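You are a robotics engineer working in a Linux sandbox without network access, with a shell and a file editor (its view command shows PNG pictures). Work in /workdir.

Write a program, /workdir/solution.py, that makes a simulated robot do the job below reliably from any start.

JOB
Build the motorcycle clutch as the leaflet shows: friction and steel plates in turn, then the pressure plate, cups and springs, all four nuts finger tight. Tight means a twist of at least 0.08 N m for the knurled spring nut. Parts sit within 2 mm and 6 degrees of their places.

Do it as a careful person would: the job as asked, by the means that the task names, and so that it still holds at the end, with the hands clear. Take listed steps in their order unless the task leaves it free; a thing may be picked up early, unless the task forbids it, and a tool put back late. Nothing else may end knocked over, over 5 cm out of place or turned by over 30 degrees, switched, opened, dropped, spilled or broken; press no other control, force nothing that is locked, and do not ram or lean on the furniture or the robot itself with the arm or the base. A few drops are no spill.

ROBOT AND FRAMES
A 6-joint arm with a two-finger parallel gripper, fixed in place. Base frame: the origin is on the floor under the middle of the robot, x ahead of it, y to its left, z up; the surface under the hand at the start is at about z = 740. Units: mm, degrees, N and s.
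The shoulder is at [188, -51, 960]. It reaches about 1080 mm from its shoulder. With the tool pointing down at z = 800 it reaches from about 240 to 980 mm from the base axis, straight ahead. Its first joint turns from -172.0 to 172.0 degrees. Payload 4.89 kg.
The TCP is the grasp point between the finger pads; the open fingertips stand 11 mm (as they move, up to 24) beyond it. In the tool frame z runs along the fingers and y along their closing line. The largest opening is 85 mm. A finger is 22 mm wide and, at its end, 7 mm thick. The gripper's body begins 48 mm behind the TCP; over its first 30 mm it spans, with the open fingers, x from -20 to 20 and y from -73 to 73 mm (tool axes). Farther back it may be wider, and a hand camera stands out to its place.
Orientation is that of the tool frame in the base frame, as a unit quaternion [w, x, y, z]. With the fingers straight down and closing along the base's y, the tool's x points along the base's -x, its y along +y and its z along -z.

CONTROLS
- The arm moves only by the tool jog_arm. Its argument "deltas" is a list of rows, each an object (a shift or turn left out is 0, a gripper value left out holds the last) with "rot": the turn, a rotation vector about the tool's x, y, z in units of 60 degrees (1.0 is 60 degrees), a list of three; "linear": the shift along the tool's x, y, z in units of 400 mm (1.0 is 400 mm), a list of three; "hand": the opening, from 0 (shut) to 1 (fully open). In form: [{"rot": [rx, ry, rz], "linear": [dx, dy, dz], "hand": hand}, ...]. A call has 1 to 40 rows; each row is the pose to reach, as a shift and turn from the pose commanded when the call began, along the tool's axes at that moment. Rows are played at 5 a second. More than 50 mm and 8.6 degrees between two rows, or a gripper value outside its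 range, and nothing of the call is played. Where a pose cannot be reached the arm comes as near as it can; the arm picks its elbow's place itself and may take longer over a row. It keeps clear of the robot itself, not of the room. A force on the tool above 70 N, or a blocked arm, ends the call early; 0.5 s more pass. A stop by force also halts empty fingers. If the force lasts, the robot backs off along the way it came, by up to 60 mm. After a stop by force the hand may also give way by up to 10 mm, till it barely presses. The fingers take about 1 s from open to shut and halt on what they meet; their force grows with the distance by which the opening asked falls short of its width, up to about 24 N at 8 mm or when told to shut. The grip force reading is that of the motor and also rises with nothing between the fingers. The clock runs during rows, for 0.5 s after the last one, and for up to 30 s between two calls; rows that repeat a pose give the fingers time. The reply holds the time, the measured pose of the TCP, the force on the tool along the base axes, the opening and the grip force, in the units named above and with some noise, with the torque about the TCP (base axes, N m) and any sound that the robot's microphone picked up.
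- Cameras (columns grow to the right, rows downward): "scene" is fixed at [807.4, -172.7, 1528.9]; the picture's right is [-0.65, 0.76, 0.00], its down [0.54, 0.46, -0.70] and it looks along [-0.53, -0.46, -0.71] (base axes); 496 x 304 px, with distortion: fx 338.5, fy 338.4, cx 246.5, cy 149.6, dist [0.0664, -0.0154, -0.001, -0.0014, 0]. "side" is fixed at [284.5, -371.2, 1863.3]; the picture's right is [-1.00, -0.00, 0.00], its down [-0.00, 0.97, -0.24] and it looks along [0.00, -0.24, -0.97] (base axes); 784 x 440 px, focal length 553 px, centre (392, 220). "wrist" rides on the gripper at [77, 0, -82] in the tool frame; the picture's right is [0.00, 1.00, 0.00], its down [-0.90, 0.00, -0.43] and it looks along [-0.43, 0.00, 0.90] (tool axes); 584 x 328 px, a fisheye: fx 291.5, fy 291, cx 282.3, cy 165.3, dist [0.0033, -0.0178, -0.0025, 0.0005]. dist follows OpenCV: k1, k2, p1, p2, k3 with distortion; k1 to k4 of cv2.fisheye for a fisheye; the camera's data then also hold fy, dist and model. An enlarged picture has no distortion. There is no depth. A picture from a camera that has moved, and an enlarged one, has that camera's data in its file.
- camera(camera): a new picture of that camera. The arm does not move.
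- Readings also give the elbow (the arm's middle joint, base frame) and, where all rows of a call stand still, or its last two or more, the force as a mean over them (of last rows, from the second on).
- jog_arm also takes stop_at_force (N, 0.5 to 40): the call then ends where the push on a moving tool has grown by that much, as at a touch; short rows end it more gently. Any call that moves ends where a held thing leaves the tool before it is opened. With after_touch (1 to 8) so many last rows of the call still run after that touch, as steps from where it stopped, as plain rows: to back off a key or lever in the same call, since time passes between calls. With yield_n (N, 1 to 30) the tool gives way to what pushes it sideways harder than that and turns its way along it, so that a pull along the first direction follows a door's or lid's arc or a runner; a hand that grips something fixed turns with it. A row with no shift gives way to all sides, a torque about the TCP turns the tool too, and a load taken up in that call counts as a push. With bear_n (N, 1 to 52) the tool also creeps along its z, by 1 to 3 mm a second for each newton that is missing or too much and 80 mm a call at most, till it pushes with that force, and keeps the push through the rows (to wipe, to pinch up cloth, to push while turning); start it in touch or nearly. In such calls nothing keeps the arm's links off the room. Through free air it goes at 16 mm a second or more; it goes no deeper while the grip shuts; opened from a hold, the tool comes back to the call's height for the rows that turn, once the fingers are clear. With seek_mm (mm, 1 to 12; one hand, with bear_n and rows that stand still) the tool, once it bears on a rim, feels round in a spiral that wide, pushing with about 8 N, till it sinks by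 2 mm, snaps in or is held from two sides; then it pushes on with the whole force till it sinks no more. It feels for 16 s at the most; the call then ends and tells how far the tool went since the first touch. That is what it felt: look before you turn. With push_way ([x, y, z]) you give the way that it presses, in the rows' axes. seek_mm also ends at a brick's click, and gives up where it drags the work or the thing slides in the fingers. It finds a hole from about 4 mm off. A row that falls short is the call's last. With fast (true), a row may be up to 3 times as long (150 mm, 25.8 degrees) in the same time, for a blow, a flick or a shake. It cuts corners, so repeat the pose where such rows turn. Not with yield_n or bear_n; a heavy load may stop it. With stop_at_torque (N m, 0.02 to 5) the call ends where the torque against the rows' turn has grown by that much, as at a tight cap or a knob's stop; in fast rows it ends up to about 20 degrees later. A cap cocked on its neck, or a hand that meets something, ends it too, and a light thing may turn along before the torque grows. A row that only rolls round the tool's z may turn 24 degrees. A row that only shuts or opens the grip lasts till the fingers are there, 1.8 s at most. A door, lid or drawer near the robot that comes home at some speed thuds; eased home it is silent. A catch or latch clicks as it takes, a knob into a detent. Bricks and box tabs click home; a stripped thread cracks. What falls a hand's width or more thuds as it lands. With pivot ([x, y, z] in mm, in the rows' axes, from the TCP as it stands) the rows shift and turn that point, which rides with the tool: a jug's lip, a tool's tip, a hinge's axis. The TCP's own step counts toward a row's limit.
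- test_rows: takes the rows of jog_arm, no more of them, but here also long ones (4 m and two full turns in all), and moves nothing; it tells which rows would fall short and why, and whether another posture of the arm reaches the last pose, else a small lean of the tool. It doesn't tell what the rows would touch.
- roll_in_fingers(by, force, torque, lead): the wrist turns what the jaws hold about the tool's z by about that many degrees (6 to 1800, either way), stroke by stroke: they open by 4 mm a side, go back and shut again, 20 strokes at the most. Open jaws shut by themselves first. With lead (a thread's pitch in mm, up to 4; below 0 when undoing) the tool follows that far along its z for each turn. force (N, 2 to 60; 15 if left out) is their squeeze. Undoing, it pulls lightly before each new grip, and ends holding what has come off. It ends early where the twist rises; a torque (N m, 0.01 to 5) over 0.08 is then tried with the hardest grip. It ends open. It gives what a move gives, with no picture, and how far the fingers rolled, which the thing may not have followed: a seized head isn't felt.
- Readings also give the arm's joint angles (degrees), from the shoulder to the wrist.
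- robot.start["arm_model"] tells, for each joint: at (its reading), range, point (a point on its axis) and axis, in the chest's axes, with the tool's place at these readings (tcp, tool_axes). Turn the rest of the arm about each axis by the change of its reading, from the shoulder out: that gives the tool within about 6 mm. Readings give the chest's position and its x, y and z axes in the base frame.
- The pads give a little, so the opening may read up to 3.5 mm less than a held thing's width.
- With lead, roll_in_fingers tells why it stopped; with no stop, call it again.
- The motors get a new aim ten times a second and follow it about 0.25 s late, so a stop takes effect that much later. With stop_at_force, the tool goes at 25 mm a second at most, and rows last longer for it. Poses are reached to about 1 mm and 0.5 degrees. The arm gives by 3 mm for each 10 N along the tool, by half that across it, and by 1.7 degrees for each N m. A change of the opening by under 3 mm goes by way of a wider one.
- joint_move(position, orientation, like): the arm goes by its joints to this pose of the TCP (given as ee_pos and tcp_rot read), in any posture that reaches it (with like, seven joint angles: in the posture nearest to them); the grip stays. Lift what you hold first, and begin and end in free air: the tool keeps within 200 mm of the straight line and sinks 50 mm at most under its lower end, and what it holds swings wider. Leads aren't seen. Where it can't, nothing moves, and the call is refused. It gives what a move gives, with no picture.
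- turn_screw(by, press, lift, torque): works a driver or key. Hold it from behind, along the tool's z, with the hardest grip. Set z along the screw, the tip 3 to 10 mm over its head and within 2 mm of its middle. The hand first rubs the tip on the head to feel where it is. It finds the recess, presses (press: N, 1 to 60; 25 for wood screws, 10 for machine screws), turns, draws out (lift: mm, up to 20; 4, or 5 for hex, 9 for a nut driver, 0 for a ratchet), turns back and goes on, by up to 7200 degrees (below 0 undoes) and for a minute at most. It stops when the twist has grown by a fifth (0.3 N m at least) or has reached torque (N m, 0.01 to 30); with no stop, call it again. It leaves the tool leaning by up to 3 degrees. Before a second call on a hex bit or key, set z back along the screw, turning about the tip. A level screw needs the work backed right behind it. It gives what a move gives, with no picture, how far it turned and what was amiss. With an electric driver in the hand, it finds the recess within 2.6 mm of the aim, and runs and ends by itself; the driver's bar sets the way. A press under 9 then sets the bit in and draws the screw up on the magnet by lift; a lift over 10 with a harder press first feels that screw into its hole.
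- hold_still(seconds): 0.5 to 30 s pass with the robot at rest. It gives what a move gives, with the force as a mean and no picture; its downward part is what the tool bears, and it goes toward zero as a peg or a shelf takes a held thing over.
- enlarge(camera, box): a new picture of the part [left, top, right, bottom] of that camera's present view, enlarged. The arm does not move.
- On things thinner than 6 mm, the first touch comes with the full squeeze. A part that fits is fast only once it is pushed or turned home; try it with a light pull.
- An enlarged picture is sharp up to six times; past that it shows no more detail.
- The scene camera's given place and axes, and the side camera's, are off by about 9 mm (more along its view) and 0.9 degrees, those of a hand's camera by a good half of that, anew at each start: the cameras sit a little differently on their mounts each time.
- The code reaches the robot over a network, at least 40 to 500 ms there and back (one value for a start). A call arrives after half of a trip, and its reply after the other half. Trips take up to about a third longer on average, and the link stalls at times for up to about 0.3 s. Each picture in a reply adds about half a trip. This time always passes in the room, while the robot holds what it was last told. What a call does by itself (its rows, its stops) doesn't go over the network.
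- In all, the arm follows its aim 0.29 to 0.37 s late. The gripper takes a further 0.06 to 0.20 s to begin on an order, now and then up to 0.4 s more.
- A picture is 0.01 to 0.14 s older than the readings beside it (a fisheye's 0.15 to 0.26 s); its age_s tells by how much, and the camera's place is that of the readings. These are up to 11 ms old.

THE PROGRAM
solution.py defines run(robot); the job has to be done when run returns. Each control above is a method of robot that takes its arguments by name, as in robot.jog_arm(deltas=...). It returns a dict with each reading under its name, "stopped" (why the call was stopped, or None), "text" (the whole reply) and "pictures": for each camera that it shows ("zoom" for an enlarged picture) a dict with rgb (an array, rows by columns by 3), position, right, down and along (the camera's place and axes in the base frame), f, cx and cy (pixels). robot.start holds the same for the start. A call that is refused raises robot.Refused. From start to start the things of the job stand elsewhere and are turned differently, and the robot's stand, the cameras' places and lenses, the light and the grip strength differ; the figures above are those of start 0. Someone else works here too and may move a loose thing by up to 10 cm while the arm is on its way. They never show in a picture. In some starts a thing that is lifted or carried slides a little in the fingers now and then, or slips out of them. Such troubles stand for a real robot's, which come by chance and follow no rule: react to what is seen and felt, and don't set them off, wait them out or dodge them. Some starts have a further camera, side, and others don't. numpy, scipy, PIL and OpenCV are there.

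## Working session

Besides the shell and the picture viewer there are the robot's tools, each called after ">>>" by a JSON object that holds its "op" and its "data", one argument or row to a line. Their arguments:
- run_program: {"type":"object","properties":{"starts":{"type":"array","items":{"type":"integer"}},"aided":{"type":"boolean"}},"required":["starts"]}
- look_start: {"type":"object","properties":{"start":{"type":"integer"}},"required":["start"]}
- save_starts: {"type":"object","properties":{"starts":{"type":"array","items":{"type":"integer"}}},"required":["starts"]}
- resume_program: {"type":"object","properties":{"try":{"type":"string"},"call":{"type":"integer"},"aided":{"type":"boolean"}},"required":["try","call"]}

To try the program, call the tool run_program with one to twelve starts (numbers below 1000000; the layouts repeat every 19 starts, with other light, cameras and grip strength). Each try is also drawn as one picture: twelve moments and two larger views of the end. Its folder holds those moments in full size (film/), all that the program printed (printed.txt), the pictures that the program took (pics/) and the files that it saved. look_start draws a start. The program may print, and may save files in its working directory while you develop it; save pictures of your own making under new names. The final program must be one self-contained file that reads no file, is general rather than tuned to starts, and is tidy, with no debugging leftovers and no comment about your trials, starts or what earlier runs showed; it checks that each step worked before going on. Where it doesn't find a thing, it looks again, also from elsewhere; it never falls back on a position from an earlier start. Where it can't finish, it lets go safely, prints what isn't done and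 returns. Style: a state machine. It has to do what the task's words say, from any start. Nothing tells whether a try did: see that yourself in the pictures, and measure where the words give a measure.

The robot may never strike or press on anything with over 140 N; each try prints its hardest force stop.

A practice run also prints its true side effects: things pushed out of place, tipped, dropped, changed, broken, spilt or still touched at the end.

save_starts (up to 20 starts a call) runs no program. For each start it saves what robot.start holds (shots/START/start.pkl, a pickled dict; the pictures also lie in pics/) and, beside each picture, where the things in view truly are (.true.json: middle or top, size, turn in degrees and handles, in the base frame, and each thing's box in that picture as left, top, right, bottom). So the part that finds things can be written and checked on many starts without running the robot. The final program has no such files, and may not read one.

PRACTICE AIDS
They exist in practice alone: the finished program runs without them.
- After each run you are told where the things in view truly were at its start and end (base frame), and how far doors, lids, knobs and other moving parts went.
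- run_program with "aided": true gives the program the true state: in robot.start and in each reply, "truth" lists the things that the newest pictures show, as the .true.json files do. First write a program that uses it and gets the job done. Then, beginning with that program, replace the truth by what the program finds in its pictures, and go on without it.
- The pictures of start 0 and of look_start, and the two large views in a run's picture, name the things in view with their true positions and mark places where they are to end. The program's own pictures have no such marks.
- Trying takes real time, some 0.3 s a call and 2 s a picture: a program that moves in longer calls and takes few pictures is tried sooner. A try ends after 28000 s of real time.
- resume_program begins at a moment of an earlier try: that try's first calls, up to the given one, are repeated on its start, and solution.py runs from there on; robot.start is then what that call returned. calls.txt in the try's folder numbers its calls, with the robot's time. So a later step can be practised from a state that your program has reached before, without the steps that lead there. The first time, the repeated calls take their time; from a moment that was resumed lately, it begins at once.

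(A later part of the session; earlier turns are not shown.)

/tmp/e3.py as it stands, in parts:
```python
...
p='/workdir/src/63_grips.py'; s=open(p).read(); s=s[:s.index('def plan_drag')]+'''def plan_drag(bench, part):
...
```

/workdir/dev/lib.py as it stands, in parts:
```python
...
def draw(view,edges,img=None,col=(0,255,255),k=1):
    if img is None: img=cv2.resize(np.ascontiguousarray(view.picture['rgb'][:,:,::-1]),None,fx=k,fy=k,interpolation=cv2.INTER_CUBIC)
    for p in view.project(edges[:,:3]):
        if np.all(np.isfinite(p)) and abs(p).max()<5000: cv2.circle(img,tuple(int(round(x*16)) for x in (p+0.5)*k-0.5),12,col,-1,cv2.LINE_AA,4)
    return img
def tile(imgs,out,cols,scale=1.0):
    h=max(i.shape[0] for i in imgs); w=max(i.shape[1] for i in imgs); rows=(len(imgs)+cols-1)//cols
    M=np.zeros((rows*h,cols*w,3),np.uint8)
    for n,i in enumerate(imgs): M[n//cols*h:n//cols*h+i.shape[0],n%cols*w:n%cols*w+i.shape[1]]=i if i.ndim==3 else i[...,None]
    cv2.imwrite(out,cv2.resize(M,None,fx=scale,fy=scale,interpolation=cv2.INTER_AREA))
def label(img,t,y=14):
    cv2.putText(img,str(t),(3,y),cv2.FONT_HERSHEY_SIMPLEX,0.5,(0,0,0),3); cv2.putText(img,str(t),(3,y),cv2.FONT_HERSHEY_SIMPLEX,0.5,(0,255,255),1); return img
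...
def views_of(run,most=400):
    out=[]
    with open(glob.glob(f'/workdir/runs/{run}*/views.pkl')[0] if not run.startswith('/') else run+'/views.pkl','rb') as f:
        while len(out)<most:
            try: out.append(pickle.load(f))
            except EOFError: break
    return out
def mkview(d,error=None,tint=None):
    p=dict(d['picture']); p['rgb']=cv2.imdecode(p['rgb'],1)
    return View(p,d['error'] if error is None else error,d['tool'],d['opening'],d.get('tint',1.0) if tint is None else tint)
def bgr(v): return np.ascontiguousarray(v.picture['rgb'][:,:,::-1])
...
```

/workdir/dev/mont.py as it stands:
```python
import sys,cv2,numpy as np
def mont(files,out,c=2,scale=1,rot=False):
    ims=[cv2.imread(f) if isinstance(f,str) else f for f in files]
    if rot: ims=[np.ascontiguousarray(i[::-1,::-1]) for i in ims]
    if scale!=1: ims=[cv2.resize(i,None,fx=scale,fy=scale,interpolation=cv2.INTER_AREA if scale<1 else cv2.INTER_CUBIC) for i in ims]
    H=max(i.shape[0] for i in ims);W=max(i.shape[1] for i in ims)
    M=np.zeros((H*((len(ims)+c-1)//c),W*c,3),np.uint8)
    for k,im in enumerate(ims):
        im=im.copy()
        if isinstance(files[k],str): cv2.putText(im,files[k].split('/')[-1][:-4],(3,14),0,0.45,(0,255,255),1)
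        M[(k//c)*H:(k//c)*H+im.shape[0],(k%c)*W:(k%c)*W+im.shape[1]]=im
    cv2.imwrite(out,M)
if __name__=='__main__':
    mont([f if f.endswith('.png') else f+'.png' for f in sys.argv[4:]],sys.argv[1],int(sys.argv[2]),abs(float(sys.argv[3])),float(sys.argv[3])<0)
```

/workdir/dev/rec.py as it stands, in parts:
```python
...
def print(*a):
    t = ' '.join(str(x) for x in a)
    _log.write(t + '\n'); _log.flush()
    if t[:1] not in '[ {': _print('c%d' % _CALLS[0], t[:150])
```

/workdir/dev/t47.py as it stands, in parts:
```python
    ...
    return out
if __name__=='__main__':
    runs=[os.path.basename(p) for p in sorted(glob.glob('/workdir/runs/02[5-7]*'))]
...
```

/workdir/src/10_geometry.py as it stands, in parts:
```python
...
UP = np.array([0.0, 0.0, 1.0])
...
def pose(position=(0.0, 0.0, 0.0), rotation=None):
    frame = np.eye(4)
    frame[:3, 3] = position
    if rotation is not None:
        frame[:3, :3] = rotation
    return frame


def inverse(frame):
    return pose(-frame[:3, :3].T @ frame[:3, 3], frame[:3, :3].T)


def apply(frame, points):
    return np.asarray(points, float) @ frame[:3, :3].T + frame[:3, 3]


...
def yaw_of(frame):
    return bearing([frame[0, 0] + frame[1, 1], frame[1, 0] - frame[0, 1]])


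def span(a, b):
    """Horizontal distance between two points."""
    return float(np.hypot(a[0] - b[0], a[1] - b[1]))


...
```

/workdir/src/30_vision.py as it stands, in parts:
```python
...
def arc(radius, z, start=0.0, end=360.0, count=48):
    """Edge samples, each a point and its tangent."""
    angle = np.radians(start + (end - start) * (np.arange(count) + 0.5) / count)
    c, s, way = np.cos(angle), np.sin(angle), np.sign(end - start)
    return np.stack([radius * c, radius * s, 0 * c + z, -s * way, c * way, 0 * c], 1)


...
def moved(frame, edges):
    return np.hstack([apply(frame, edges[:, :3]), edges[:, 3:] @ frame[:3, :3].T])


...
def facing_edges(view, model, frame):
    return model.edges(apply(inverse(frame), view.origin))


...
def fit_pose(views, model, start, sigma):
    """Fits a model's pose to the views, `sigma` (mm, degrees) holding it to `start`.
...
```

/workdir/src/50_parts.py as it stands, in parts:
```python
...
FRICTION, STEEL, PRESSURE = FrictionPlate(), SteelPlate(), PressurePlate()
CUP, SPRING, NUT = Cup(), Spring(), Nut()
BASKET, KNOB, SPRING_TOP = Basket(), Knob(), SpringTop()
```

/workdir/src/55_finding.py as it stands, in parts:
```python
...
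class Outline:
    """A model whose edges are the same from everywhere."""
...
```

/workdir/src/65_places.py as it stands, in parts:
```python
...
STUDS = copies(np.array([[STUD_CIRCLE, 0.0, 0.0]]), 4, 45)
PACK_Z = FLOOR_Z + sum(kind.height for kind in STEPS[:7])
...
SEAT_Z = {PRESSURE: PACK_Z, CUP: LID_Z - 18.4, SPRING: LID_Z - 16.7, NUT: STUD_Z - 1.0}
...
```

```bash
cd /workdir/dev; cat > t51.py <<'E'
from lib import *
import os
from multiprocessing import Pool
RIM=Outline(arc(12.95,20.1,count=48))
def one(run):
    D=[d for d in views_of(run) if d['tag']=='check']
    if not D or len(D[-1]['state']['seated'])<19: return None
    Bf=D[-1]['state']['bench']['frame']; out={}
    for d in D:
        n=len(d['state']['seated'])
        if n<7: continue
        v=mkview(d); lid,a=fit_pose([v],PRESSURE,Bf@pose(PACK_Z*UP),[1,1,0.2,0.2,0.2,2])
        r={'lid':apply(inverse(Bf),lid[:3,3])[:2],'yaw':yaw_of(inverse(Bf)@lid)}
        for k,s in enumerate(STUDS):
            seat=Bf@pose(s+SEAT_Z[CUP]*UP)
            has=[p for p in d['state']['seated']+[dict(d['state']['part'],frame=d['state']['job']['place'])] if p['kind']=='cup' and span(p['frame'][:3,3],seat[:3,3])<10]
            if has:
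                f,a=fit_pose([v],RIM,seat,[1,1,0.05,0.05,0.05,0.05]); r[k]=(inverse(seat)@f)[:2,3]
        out[n]=r
    return run,out
if __name__=='__main__':
    runs=[os.path.basename(p) for p in sorted(glob.glob('/workdir/runs/02[7-9]*')+glob.glob('/workdir/runs/03*'))]
    R=[x for x in Pool(2).map(one,runs) if x]
    pickle.dump(R,open('t51.pkl','wb'))
    for run,o in R:
        print(run,'lid',o[7]['lid'].round(1),o[11]['lid'].round(1),o[15]['lid'].round(1),o[19]['lid'].round(1),'y%.1f %.1f'%(o[7]['yaw'],o[19]['yaw']),'cups',*[np.array([np.hypot(*o[n][k]) for k in range(4)]).round(1) for n in (11,15,19)])
E
time python t51.py
```

```text
027_start42 lid [ 0.3 -0.5] [ 0.4 -0.4] [ 0.2 -0.4] [ 0.2 -0.5] y-0.1 4.6 cups [0.3 0.7 0.6 0.6] [0.5 0.4 0.9 0.4] [0.6 0.3 1.1 0.4]
027_start43 lid [-0.3  0.2] [-0.2 -0. ] [ 0.2 -0.1] [-0.2 -0.1] y-0.0 -3.2 cups [0.1 0.4 0.2 0.8] [0.3 0.8 0.5 0.5] [0.1 0.6 0.2 0.7]
027_start44 lid [ 0.1 -0.4] [ 0.5 -0.3] [ 0.2 -0.3] [ 0.3 -0.2] y0.4 -3.7 cups [0.3 0.5 1.3 0.7] [0.6 0.1 0.9 0.2] [0.6 0.1 1.  0.2]
027_start45 lid [0.3 0.1] [-0.2 -0.1] [-0.4  0.3] [0.1 0.3] y0.2 -3.1 cups [0.1 0.5 0.4 0.6] [0.7 0.3 0.6 0.9] [0.8 0.7 1.  1.2]
027_start46 lid [-0.6 -0.1] [-0.6  0.1] [-0.6 -0.1] [-0.5 -0.2] y0.3 4.4 cups [0.7 1.3 0.3 0.8] [0.5 0.6 0.2 0.7] [0.8 0.7 0.3 0.7]
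027_start47 lid [-0.3  0.2] [-0.5 -0.7] [-0.2 -0.3] [-0.4 -0.3] y-0.2 4.6 cups [0.6 0.4 0.3 0.3] [0.2 0.4 0.4 0.3] [0.3 0.5 0.4 0.1]
027_start48 lid [-0.2 -0.4] [-0.3 -0.5] [-0.2  0.1] [-0.3 -0.1] y-0.0 3.9 cups [1.  0.5 0.8 0.5] [0.6 0.7 0.8 0.4] [0.9 0.7 0.5 0.3]
028_start41 lid [0.1 0.2] [-0.1  0.1] [-0.3  0.5] [-0.4  0.2] y0.1 4.8 cups [0.3 0.3 0.4 0.4] [0.8 0.9 0.5 0.4] [0.9 0.9 0.4 0.4]
028_start49 lid [ 0.3 -0. ] [ 0.4 -0.4] [-0.2  0.3] [-0.1  0.3] y-0.3 3.8 cups [0.4 0.2 0.3 0.2] [0.6 0.1 0.4 0.4] [0.5 0.2 0.2 0.3]
028_start50 lid [-0.2  0.3] [-0.2  0.1] [-0.2  0.2] [-0.1 -0.1] y-0.1 3.4 cups [0.8 0.5 0.5 0.6] [0.3 0.6 0.7 0.4] [0.7 0.6 0.3 0.8]
028_start51 lid [-0.1 -0.3] [ 0.1 -0.4] [-0.6 -0.3] [-0.4 -0.2] y-0.1 4.4 cups [0.7 0.6 0.4 0.5] [0.9 0.9 0.7 0.9] [0.6 0.6 0.4 0.6]
028_start52 lid [-0.  -0.1] [-0.3 -0.2] [-0.1 -0.3] [-0.  -0.1] y0.1 4.5 cups [0.2 0.5 0.9 0.4] [0.3 0.4 0.5 0.5] [0.2 0.3 0.3 0.6]
028_start53 lid [-0.1 -0. ] [ 0.  -0.2] [-0.3  0.1] [-0.2  0.2] y0.1 -3.8 cups [0.5 0.5 0.6 0.3] [0.8 0.8 0.5 0.9] [0.8 0.6 0.4 1. ]
028_start54 lid [0.2 0.2] [ 0.3 -0. ] [-0.  0.] [0.3 0.1] y0.4 -4.1 cups [0.4 0.6 0.2 0.6] [0.3 0.6 0.7 0.2] [0.3 0.7 0.9 0.3]
028_start55 lid [ 0.3 -0.5] [ 0.2 -0.3] [ 0.1 -0.3] [ 0.1 -0.5] y-0.1 -3.8 cups [0.6 0.9 0.6 0.8] [0.7 0.7 0.4 0.6] [0.6 0.7 0.6 0.5]
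029_start56 lid [ 0.  -0.1] [ 0.1 -0.3] [-0.1 -0.3] [ 0.2 -0. ] y-0.1 4.0 cups [0.6 0.3 0.5 0.4] [0.7 0.6 1.  0.3] [0.7 0.2 0.6 0.1]
029_start57 lid [-0.6  0.4] [-0.6 -0.1] [0. 0.] [-0.4 -0.2] y-0.0 3.1 cups [0.7 0.1 1.1 1. ] [0.5 0.5 0.6 0.2] [0.5 1.  0.6 0.6]
029_start58 lid [-0.2  0.1] [-0.5 -0.5] [-0.3 -0.1] [-0.3 -0.5] y-0.1 3.7 cups [0.2 0.6 0.7 0.4] [0.2 0.4 1.1 0.3] [0.3 0.7 1.2 0.6]
029_start59 lid [-0.2 -0.3] [0.6 0. ] [-0.1 -0.3] [-0.1 -0.2] y-0.1 3.9 cups [0.4 1.1 0.5 0. ] [0.6 0.8 0.9 0.8] [0.5 0.7 0.7 0.8]
029_start60 lid [-0.2  0.1] [-0.5  0.2] [-0.3 -0. ] [-0.4 -0. ] y0.2 -4.3 cups [0.8 0.2 0.5 1.1] [0.5 0.3 0.5 0.8] [0.6 0.5 0.6 0.9]
029_start61 lid [-0.3 -0. ] [-0.2 -0. ] [-0.7  0.2] [-0.7  0.1] y-0.4 4.0 cups [0.2 0.2 0.3 0.2] [0.1 0.6 0.7 1.4] [0.3 0.7 0.9 1.5]
029_start62 lid [-0.3 -0. ] [-0.4 -0.3] [-0.6 -0.3] [-0.  -0.3] y-0.4 4.9 cups [1.3 0.3 0.9 1. ] [0.8 0.1 0.8 0.7] [0.4 0.4 0.4 0.3]
029_start63 lid [-0.1 -0.3] [-0.2 -0.2] [ 0.  -0.3] [-0.1 -0.2] y-0.3 4.3 cups [0.4 0.4 0.4 0.5] [0.4 0.8 0.7 0.3] [0.2 0.7 0.6 0.4]
029_start65 lid [ 0.4 -0.1] [-0.1 -0.3] [-0.  -0.3] [-0.2 -0.4] y-0.1 -4.9 cups [0.8 0.2 0.4 0.8] [0.3 0.2 0.8 0.6] [0.2 0.3 0.9 0.7]
029_start66 lid [0.5 0.1] [ 0.7 -0.1] [ 0.2 -0. ] [ 0.4 -0.1] y0.1 4.9 cups [0.3 1.2 0.2 0.4] [0.2 0.6 0.4 0.4] [0.2 0.7 0.3 0.4]
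029_start67 lid [-0.   0.1] [-0.4 -0.4] [-0.1 -0.7] [ 0.5 -0.2] y-0.1 4.2 cups [0.  0.8 0.9 0.4] [0.7 1.  0.9 0.8] [0.5 1.3 0.3 1.1]
036_start1011 lid [ 0.3 -0.3] [1.  0.2] [-0.3  0.1] [-0.4 -0.1] y0.3 4.2 cups [1.5 0.8 1.  1.5] [0.3 0.2 0.7 0.1] [0.5 0.4 0.9 0.1]
036_start1015 lid [-0.5 -0. ] [-0.4  0.2] [-0.8  0.2] [-0.3  0. ] y0.2 3.7 cups [1.  0.8 0.9 0.3] [0.7 0.9 0.7 0.8] [0.4 0.5 0.1 0.3]
036_start1024 lid [-0.1  0.2] [-0.1  0.5] [-0.3  0.5] [-0.4  0.2] y0.2 3.9 cups [0.3 1.  0.7 0.3] [0.4 0.7 0.6 0.3] [0.4 0.6 0.5 0.3]
036_start1042 lid [-0.  -0.2] [-0.3 -0. ] [-0.7  0. ] [-0.6  0.2] y0.4 -3.0 cups [0.8 1.1 0.9 0.3] [1.5 1.4 0.4 1. ] [1.5 1.3 0.5 1. ]
036_start1054 lid [-0.3 -0.6] [-0.4  0.1] [-0.1 -0.2] [-0.4 -0.2] y-0.1 3.7 cups [0.6 0.2 0.5 0.3] [0.4 0.2 0.1 0.6] [0.3 0.4 0.1 0.5]
036_start1080 lid [ 0.1 -0.3] [-0.4 -0.3] [ 0.  -0.1] [-0.1 -0.1] y0.3 -3.2 cups [0.4 0.6 0.8 0.7] [0.5 0.1 0.7 0.7] [0.5 0.2 0.8 0.7]
036_start1090 lid [ 0.3 -0.1] [ 0.9 -1.2] [ 0.1 -0. ] [ 0.3 -0.2] y0.1 3.6 cups [1.3 1.4 1.4 1.3] [0.3 0.5 0.5 0.3] [0.5 0.7 0.3 0.5]
036_start1093 lid [ 0.6 -0.1] [0.6 0.1] [-0.1 -0. ] [-0.4 -0.3] y-0.3 4.1 cups [1.  1.3 0.8 0.7] [0.6 0.6 0.7 0.7] [0.9 0.8 1.  1. ]
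real	1m17.338s
user	2m12.323s
sys	0m6.036s
```

```bash
cd /workdir/dev; cat > t52.py <<'E'
from lib import *
import os
from multiprocessing import Pool
RIM=Outline(arc(12.95,20.1,count=48))
def one(run):
    D=[d for d in views_of(run) if d['tag']=='check' and len(d['state']['seated']) in (15,16)]
    if not D: return None
    d=D[0]; Bf=d['state']['bench']['frame']; v=mkview(d); out=[]
    im=bgr(v).copy()
    for k,s in enumerate(STUDS):
        seat=Bf@pose(s+SEAT_Z[CUP]*UP)
        f,a=fit_pose([v],RIM,seat,[1,1,0.05,0.05,0.05,0.05]); c=(inverse(seat)@f)[:2,3]
        draw(v,moved(f,RIM.outline),im)
        seat=Bf@pose(s+SEAT_Z[SPRING]*UP)
        f,a=fit_pose([v],SPRING_TOP,seat,[1,1,0.5,0.05,0.05,0.05]); p=(inverse(seat)@f)[:2,3]
        draw(v,moved(f,facing_edges(v,SPRING_TOP,f)),im,(255,0,255))
        out.append(np.r_[c,p,a])
    return run,np.array(out),im
if __name__=='__main__':
    runs=[os.path.basename(p) for p in sorted(glob.glob('/workdir/runs/02[7-9]*')+glob.glob('/workdir/runs/03*'))]
    R=[x for x in Pool(2).map(one,runs) if x]
    A=np.vstack([r[1] for r in R]); n=lambda x:np.hypot(x[:,0],x[:,1])
    for name,x in (('cup',n(A[:,:2])),('spring',n(A[:,2:4])),('diff',n(A[:,2:4]-A[:,:2]))): print(name,np.percentile(x,[10,50,75,90,97,100]))
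    for run,o,im in R:
        if n(o[:,2:4]).max()>1.25 or n(o[:,:2]).max()>1.1 or '58' in run: print(run,[(x[:2].round(1).tolist(),x[2:4].round(1).tolist()) for x in o])
    tile([label(im,run) for run,o,im in R if run[-2:] in('58','42') and run[:3]!='027'],'/workdir/v/a.png',2,1.4)
E
time python t52.py
```

```text
cup [0.21 0.57 0.74 0.88 1.04 1.51]
spring [0.26 0.64 0.86 1.08 1.27 1.59]
diff [0.15 0.37 0.52 0.76 1.19 1.34]
029_start58 [([0.1, 0.1], [-1.2, 0.1]), ([0.2, -0.3], [0.8, -0.6]), ([-1.0, -0.5], [-1.3, -0.5]), ([-0.1, -0.3], [-0.5, -1.5])]
029_start61 [([-0.1, -0.0], [-0.3, -0.2]), ([-0.6, -0.1], [-0.7, -0.2]), ([-0.7, -0.1], [-0.9, -0.2]), ([-1.4, 0.3], [-1.1, 0.6])]
036_start1042 [([-1.5, 0.3], [-1.4, -0.2]), ([-1.4, -0.0], [-1.1, 0.1]), ([-0.0, 0.5], [0.2, 0.6]), ([-1.0, 0.3], [-1.0, 0.8])]
real	0m7.933s
user	0m12.064s
sys	0m1.367s
```

View /workdir/v/a.png

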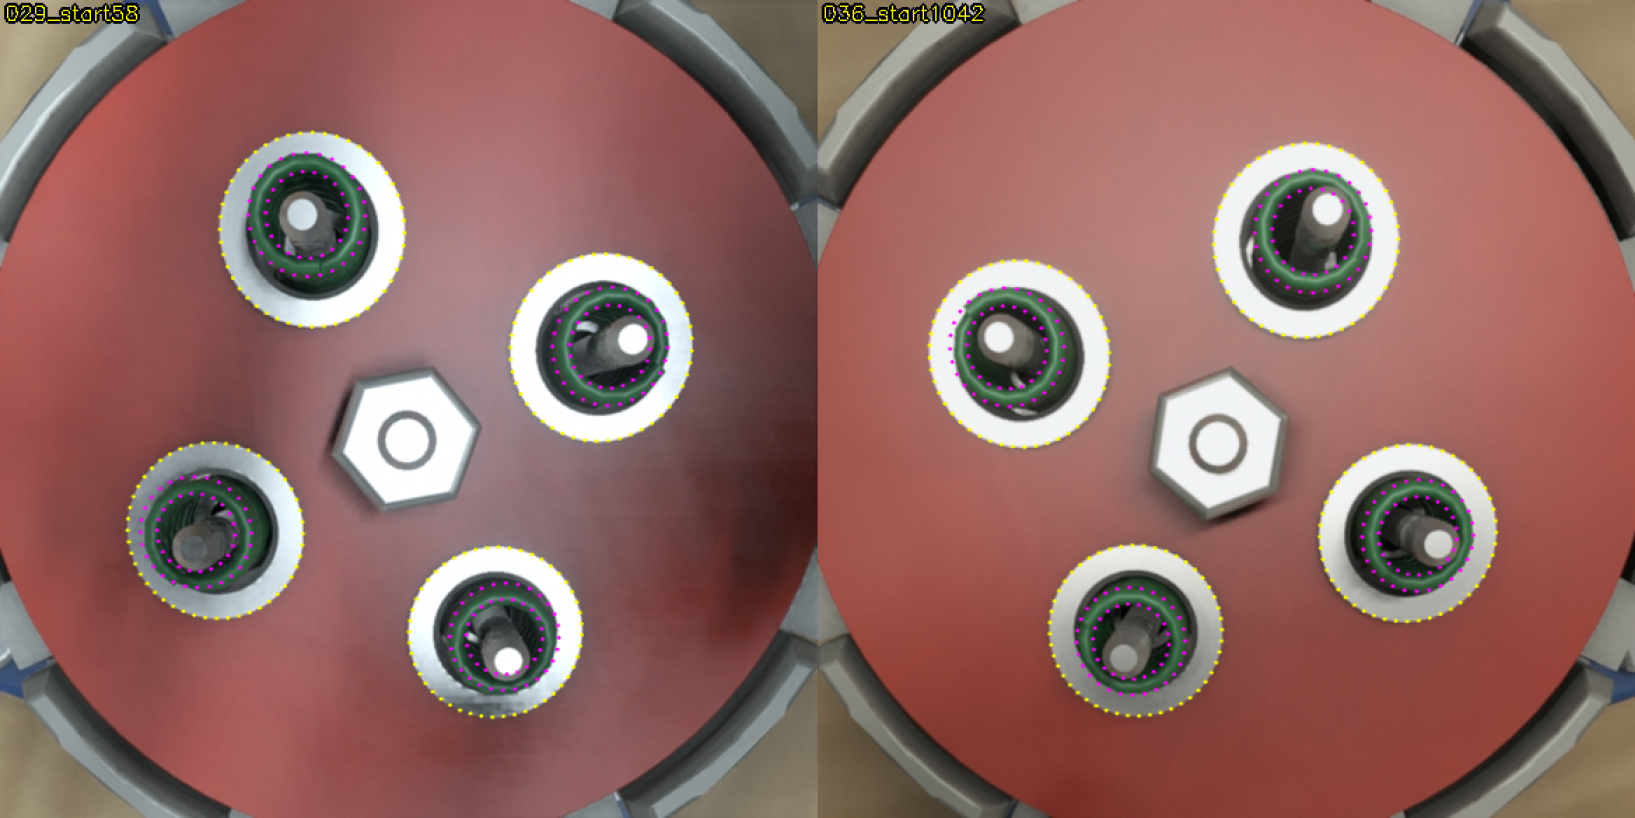

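```bash
cd /workdir; cat src/63_grips.py; sed -n 1,30p src/10_geometry.py; grep -n "^def " src/10_geometry.py
```

```text
# ---------------------------------------------------------------- grips

LEANS = (0, 10, -10, 20, -20, 28, -28, 35, -35, 40, -40, 45, -45, 50, -50, 55, -55)
LEANING = np.array([pose(rotation=tool_down(0, lean)) for lean in LEANS])
RELEASE_SLACK = 4.0


def pinch(lean, sink, width, aside=0.0):
    """The tool's pose in a contact frame, with the fingers' lowest corner `sink` below the contact."""
    rotation, sign, angle = tool_down(0, lean), 1 if lean >= 0 else -1, np.radians(abs(lean))
    low = -sink * np.tan(angle)
    high = min(sink / max(np.tan(angle), 1e-6), 2 * FINGER_HALF / np.cos(angle) + low)
    corner = [sign * (low + high) / 2 + aside, 0, -sink]
    return pose(corner - rotation @ [-sign * FINGER_HALF, 0, tip_length(width)], rotation)


class Grip:
    """A way to hold a part: the tool's pose in the part's frame and the opening to come with.

    Only a square grip serves for putting the part in. A low one is taken with the fingertips on the bench.
    """

    def __init__(self, tool, width, square, low=False):
        self.tool, self.width, self.opening = tool, width, width
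        self.square, self.low = square, low


@functools.lru_cache
def hand_depths(width):
    """Per lean, how far the opened hand reaches below the TCP."""
    return -placed(LEANING, box_corners(hand_boxes(width + 2 * RELEASE_SLACK, width)))[..., 2].min(1)


def ways_to_rest(kind, held, width):
    """Per lean of the tool: the cost of putting a small part down so, and its pose over the origin.

    The more grips it then still takes to put it in, the dearer.
    """
    frames = LEANING @ held
    bottoms = placed(frames, np.vstack(kind.hulls))[..., 2].min(1)
    drops = np.maximum(0, hand_depths(width) + bottoms + 1.2)
    tilts = np.degrees(np.arccos(np.clip(abs(frames[:, 2, 2]) if kind.flips else frames[:, 2, 2], -1, 1)))
    costs = np.interp(tilts, *zip(*kind.rest_costs)) + np.square(LEANS) / 60 + 4 * drops ** 2
    frames[:, :2, 3] = -frames[:, :2, 2] * kind.height / 2
    frames[:, 2, 3] += drops - bottoms
    return costs, frames


def holds_on(part):
    """(cost, level contact frame, width) for a small part in any stance: across its axis or end to end."""
    kind, axis, tilt = part.kind, part.frame[:3, 2], tilt_of(part.frame)
    for yaw in (bearing(axis) if tilt > 3 else 0) + np.arange(0, 360, kind.period):
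        askew = np.degrees(np.arcsin(min(1, abs(heading(yaw + 90) @ axis))))
        if askew < 16:
            for height, width in kind.holds(tilt):
                yield 4 * askew * (tilt > 3), pose(apply(part.frame, height * UP), rot_z(yaw)), width
        elif askew > 76:
            yield 40, pose(part.middle, rot_z(yaw)), kind.height


def grips_on(part):
    """All grips on the part, each with a cost."""
    kind, small, upright = part.kind, isinstance(part.kind, Round), tilt_of(part.frame) < 3
    holds = ([(cost, inverse(part.frame) @ contact, width) for cost, contact, width in holds_on(part)] if small
             else [(0, contact, kind.width) for contact in kind.contacts()])
    asides = (0, 4, -4, 7, -7) if small else (0,)
    for lean, (rank, sink), aside in itertools.product(LEANS, enumerate(kind.sinks), asides):
        square, low = not lean and not aside and (upright or not small), not small and sink < 3 and sink < kind.height / 2
        if lean and (aside or low) or square and small and rank:
            continue
        cost = 12 * rank + 150 * low + (0 if square else 70 + abs(lean) / 3 + lean ** 2 / 60 + 3 * abs(aside))
        sink += kind.lean_sink * min(1, abs(lean) / 28)
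        pinches = {width: pinch(lean, sink, width, aside) for width in {hold[2] for hold in holds}}
        for extra, contact, width in holds:
            grip = Grip(contact @ pinches[width], width, square, low)
            if small and not upright:
                extra += ways_to_rest(kind, inverse(grip.tool), width)[0].min()
            yield cost + extra, grip


def hand_gap(bench, frame, boxes, points):
    """The hand's least gap to the points, at this pose and on its way down to it."""
    return min(bench.gap(shifted(frame, rise * UP), boxes, points) for rise in (0, 12, 30))


def plan_grip(bench, part, tool, serves=lambda grip: True, dearest=1500.0):
    """The cheapest grip that the arm reaches, that touches nothing else and that `serves`.

    After failures on this part, chance has a say, so that other grips get their turn.
    """
    costs, grips = zip(*grips_on(part))
    frames = np.array([part.frame @ grip.tool for grip in grips])
    reach = np.minimum(reach_margin(frames), reach_margin(pose(45 * UP) @ frames))
    costs = np.where((reach < -1) | (frames[:, 2, 2] > -0.55) | (np.array(costs) > dearest), np.inf, costs)
    costs += 2 * np.maximum(0, 6 - reach) + 0.5 * travel_cost(arm_coordinates(frames), arm_coordinates(tool))
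    costs += np.random.default_rng(part.failures).uniform(0, 30 * max(0, part.failures - 1), len(costs))
    floor = bench.z + (MAT_Z if part.underside() > bench.z + 2 else 0)
    points = bench.obstacles(part.middle, 130 + part.kind.radius, part)
    best = (np.inf, None)
    for k in np.argsort(costs):
        grip, frame = grips[k], frames[k]
        if costs[k] >= best[0]:
            break
        for slack in (2.5, 4.0, 6.0):
            boxes = hand_boxes(grip.width + 2 * slack, grip.width)
            if apply(frame, box_corners(boxes))[:, 2].min() < floor + (-2.0 if grip.low else 0.3):
                break
            gap = hand_gap(bench, shifted(frame, 1.5 * grip.low * UP), boxes, points)
            cost = costs[k] + 1.5 * (6 - slack) ** 2 + 2 * max(0, 5 - gap) ** 2
            if gap < 0.8:
                break
            if cost < best[0] and (best[1] is grip or serves(grip)):
                grip.opening = grip.width + 2 * slack
                best = (cost, grip)
    return best[1]


def plan_drag(bench, part):
    """Where the shut fingers can press on a hemmed-in part, and the way along which they draw it into the open."""
    shell, boxes, shares = part.shell, hand_boxes(0, 0), np.linspace(0, 1, 5)
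    crest = shell[shell[:, 2] > shell[:, 2].max() - 1.5]
    points = bench.obstacles(part.middle, 150 + part.kind.radius, part)
    walls = cKDTree(points[points[:, 2] > shell[:, 2].min() + 2.5])

    def freedom(way):
        paths = (shell + share * way for share in shares)
        return sum(min(25, walls.query(path)[0].min(), bench.leaflet_gap(path).min()) for path in paths)

    length = 17 + part.kind.radius / 3
    ways = sorted((length * heading(yaw) for yaw in range(0, 360, 15)), key=freedom, reverse=True)
    for way, back, yaw in itertools.product(ways[part.failures % 2:8:2], (8, 4, 0), range(0, 360, 15)):
        front = crest[np.argmax(crest @ way)] + tip_length(0) * UP
        frames = [pose(front + (share - back / length) * way, tool_down(yaw)) for share in shares]
        if reach_margin(frames).min() > 3 and all(hand_gap(bench, frame, boxes, points) > 1.5 for frame in frames):
            return frames[0], way
    raise Trouble(f'the {part.kind.name} cannot be got at')
"""Builds the motorcycle clutch: plates, pressure plate, cups, springs and nuts.

The hand camera is calibrated on the clutch basket; every part is then found by fitting its
edges in enlarged pictures, on the bench, in the fingers and again in its place.
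Units are mm, degrees, N and N m; poses are 4 x 4 matrices in the base frame.
"""
import copy
import functools
import heapq
import itertools

import cv2
import numpy as np
from scipy.optimize import least_squares
from scipy.spatial import cKDTree
from scipy.spatial.transform import Rotation

UP = np.array([0.0, 0.0, 1.0])
ROUGH_BENCH_Z = 740.0


class Trouble(Exception):
    """A step did not work; the state machine looks again and has another go."""


# ---------------------------------------------------------------- geometry

def turn(vector):
    return Rotation.from_rotvec(vector, degrees=True).as_matrix()

28:def turn(vector):
32:def turn_vector(matrix):
36:def rot_z(angle):
40:def heading(angle):
44:def bearing(vector):
48:def wrap(angle, period=360.0):
52:def pose(position=(0.0, 0.0, 0.0), rotation=None):
60:def inverse(frame):
64:def apply(frame, points):
68:def placed(frames, points):
73:def shifted(frame, offset):
77:def nudged(frame, step):
82:def step_between(a, b):
86:def tilt_of(frame):
90:def yaw_of(frame):
94:def span(a, b):
99:def between(a, b, share):
104:def tool_down(yaw, lean=0.0):
```

```bash
cd /workdir; ls; ls src dev | head -120; wc -l src/* solution.py; cat dev/mk.sh dev/fin.sh
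```

```text
dev
pics
runs
shots
solution.py
src
src_bak_0010
start0
v
dev:
base.py
e0.pkl
e1.py
e2.py
e3.py
e4.py
e5.py
ed.py
fin.sh
geo.py
inj1.py
inj2.py
inj3.py
inj4.py
inj5.py
k1.py
k2.py
kin.py
lib.py
m0.npy
m1.py
m2.py
m3.py
m4.py
mk.sh
mont.py
rec.py
sv.py
t1.py
t10.py
t11.py
t12.py
t13.py
t14.py
t15.py
t16.py
t17.py
t18.py
t19.py
t2.py
t20.py
t21.py
t22.py
t23.py
t24.py
t25.py
t26.py
t27.py
t28.py
t29.py
t3.py
t30.py
t31.py
t32.py
t33.py
t34.py
t35.py
t36.py
t37.py
t38.py
t39.py
t4.py
t40.py
t41.py
t42.py
t43.py
t44.py
t45.py
t46.py
t47.py
t48.py
t49.py
t5.py
t50.py
t51.pkl
t51.py
t52.py
t6.py
t7.py
t8.py
t9.py

src:
10_geometry.py
20_robot_model.py
30_vision.py
40_basket.py
50_parts.py
55_finding.py
60_bench.py
62_fallen.py
63_grips.py
65_places.py
70_arm.py
80_job.py
   106 src/10_geometry.py
    88 src/20_robot_model.py
   293 src/30_vision.py
   127 src/40_basket.py
   238 src/50_parts.py
   235 src/55_finding.py
   171 src/60_bench.py
   140 src/62_fallen.py
   138 src/63_grips.py
   105 src/65_places.py
   183 src/70_arm.py
   541 src/80_job.py
  2472 solution.py
  4837 total
#!/bin/bash
# usage: mk.sh ['extra python']
cd /workdir; cat src/[0-9]*.py dev/rec.py > solution.py; echo "$1" >> solution.py; python3 -c "import ast;ast.parse(open('solution.py').read())"
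#!/bin/bash
cd /workdir; cat src/[0-9]*.py | grep -v "# DEV$" > solution.py; python3 -c "import ast;ast.parse(open('solution.py').read())"; wc solution.py
```

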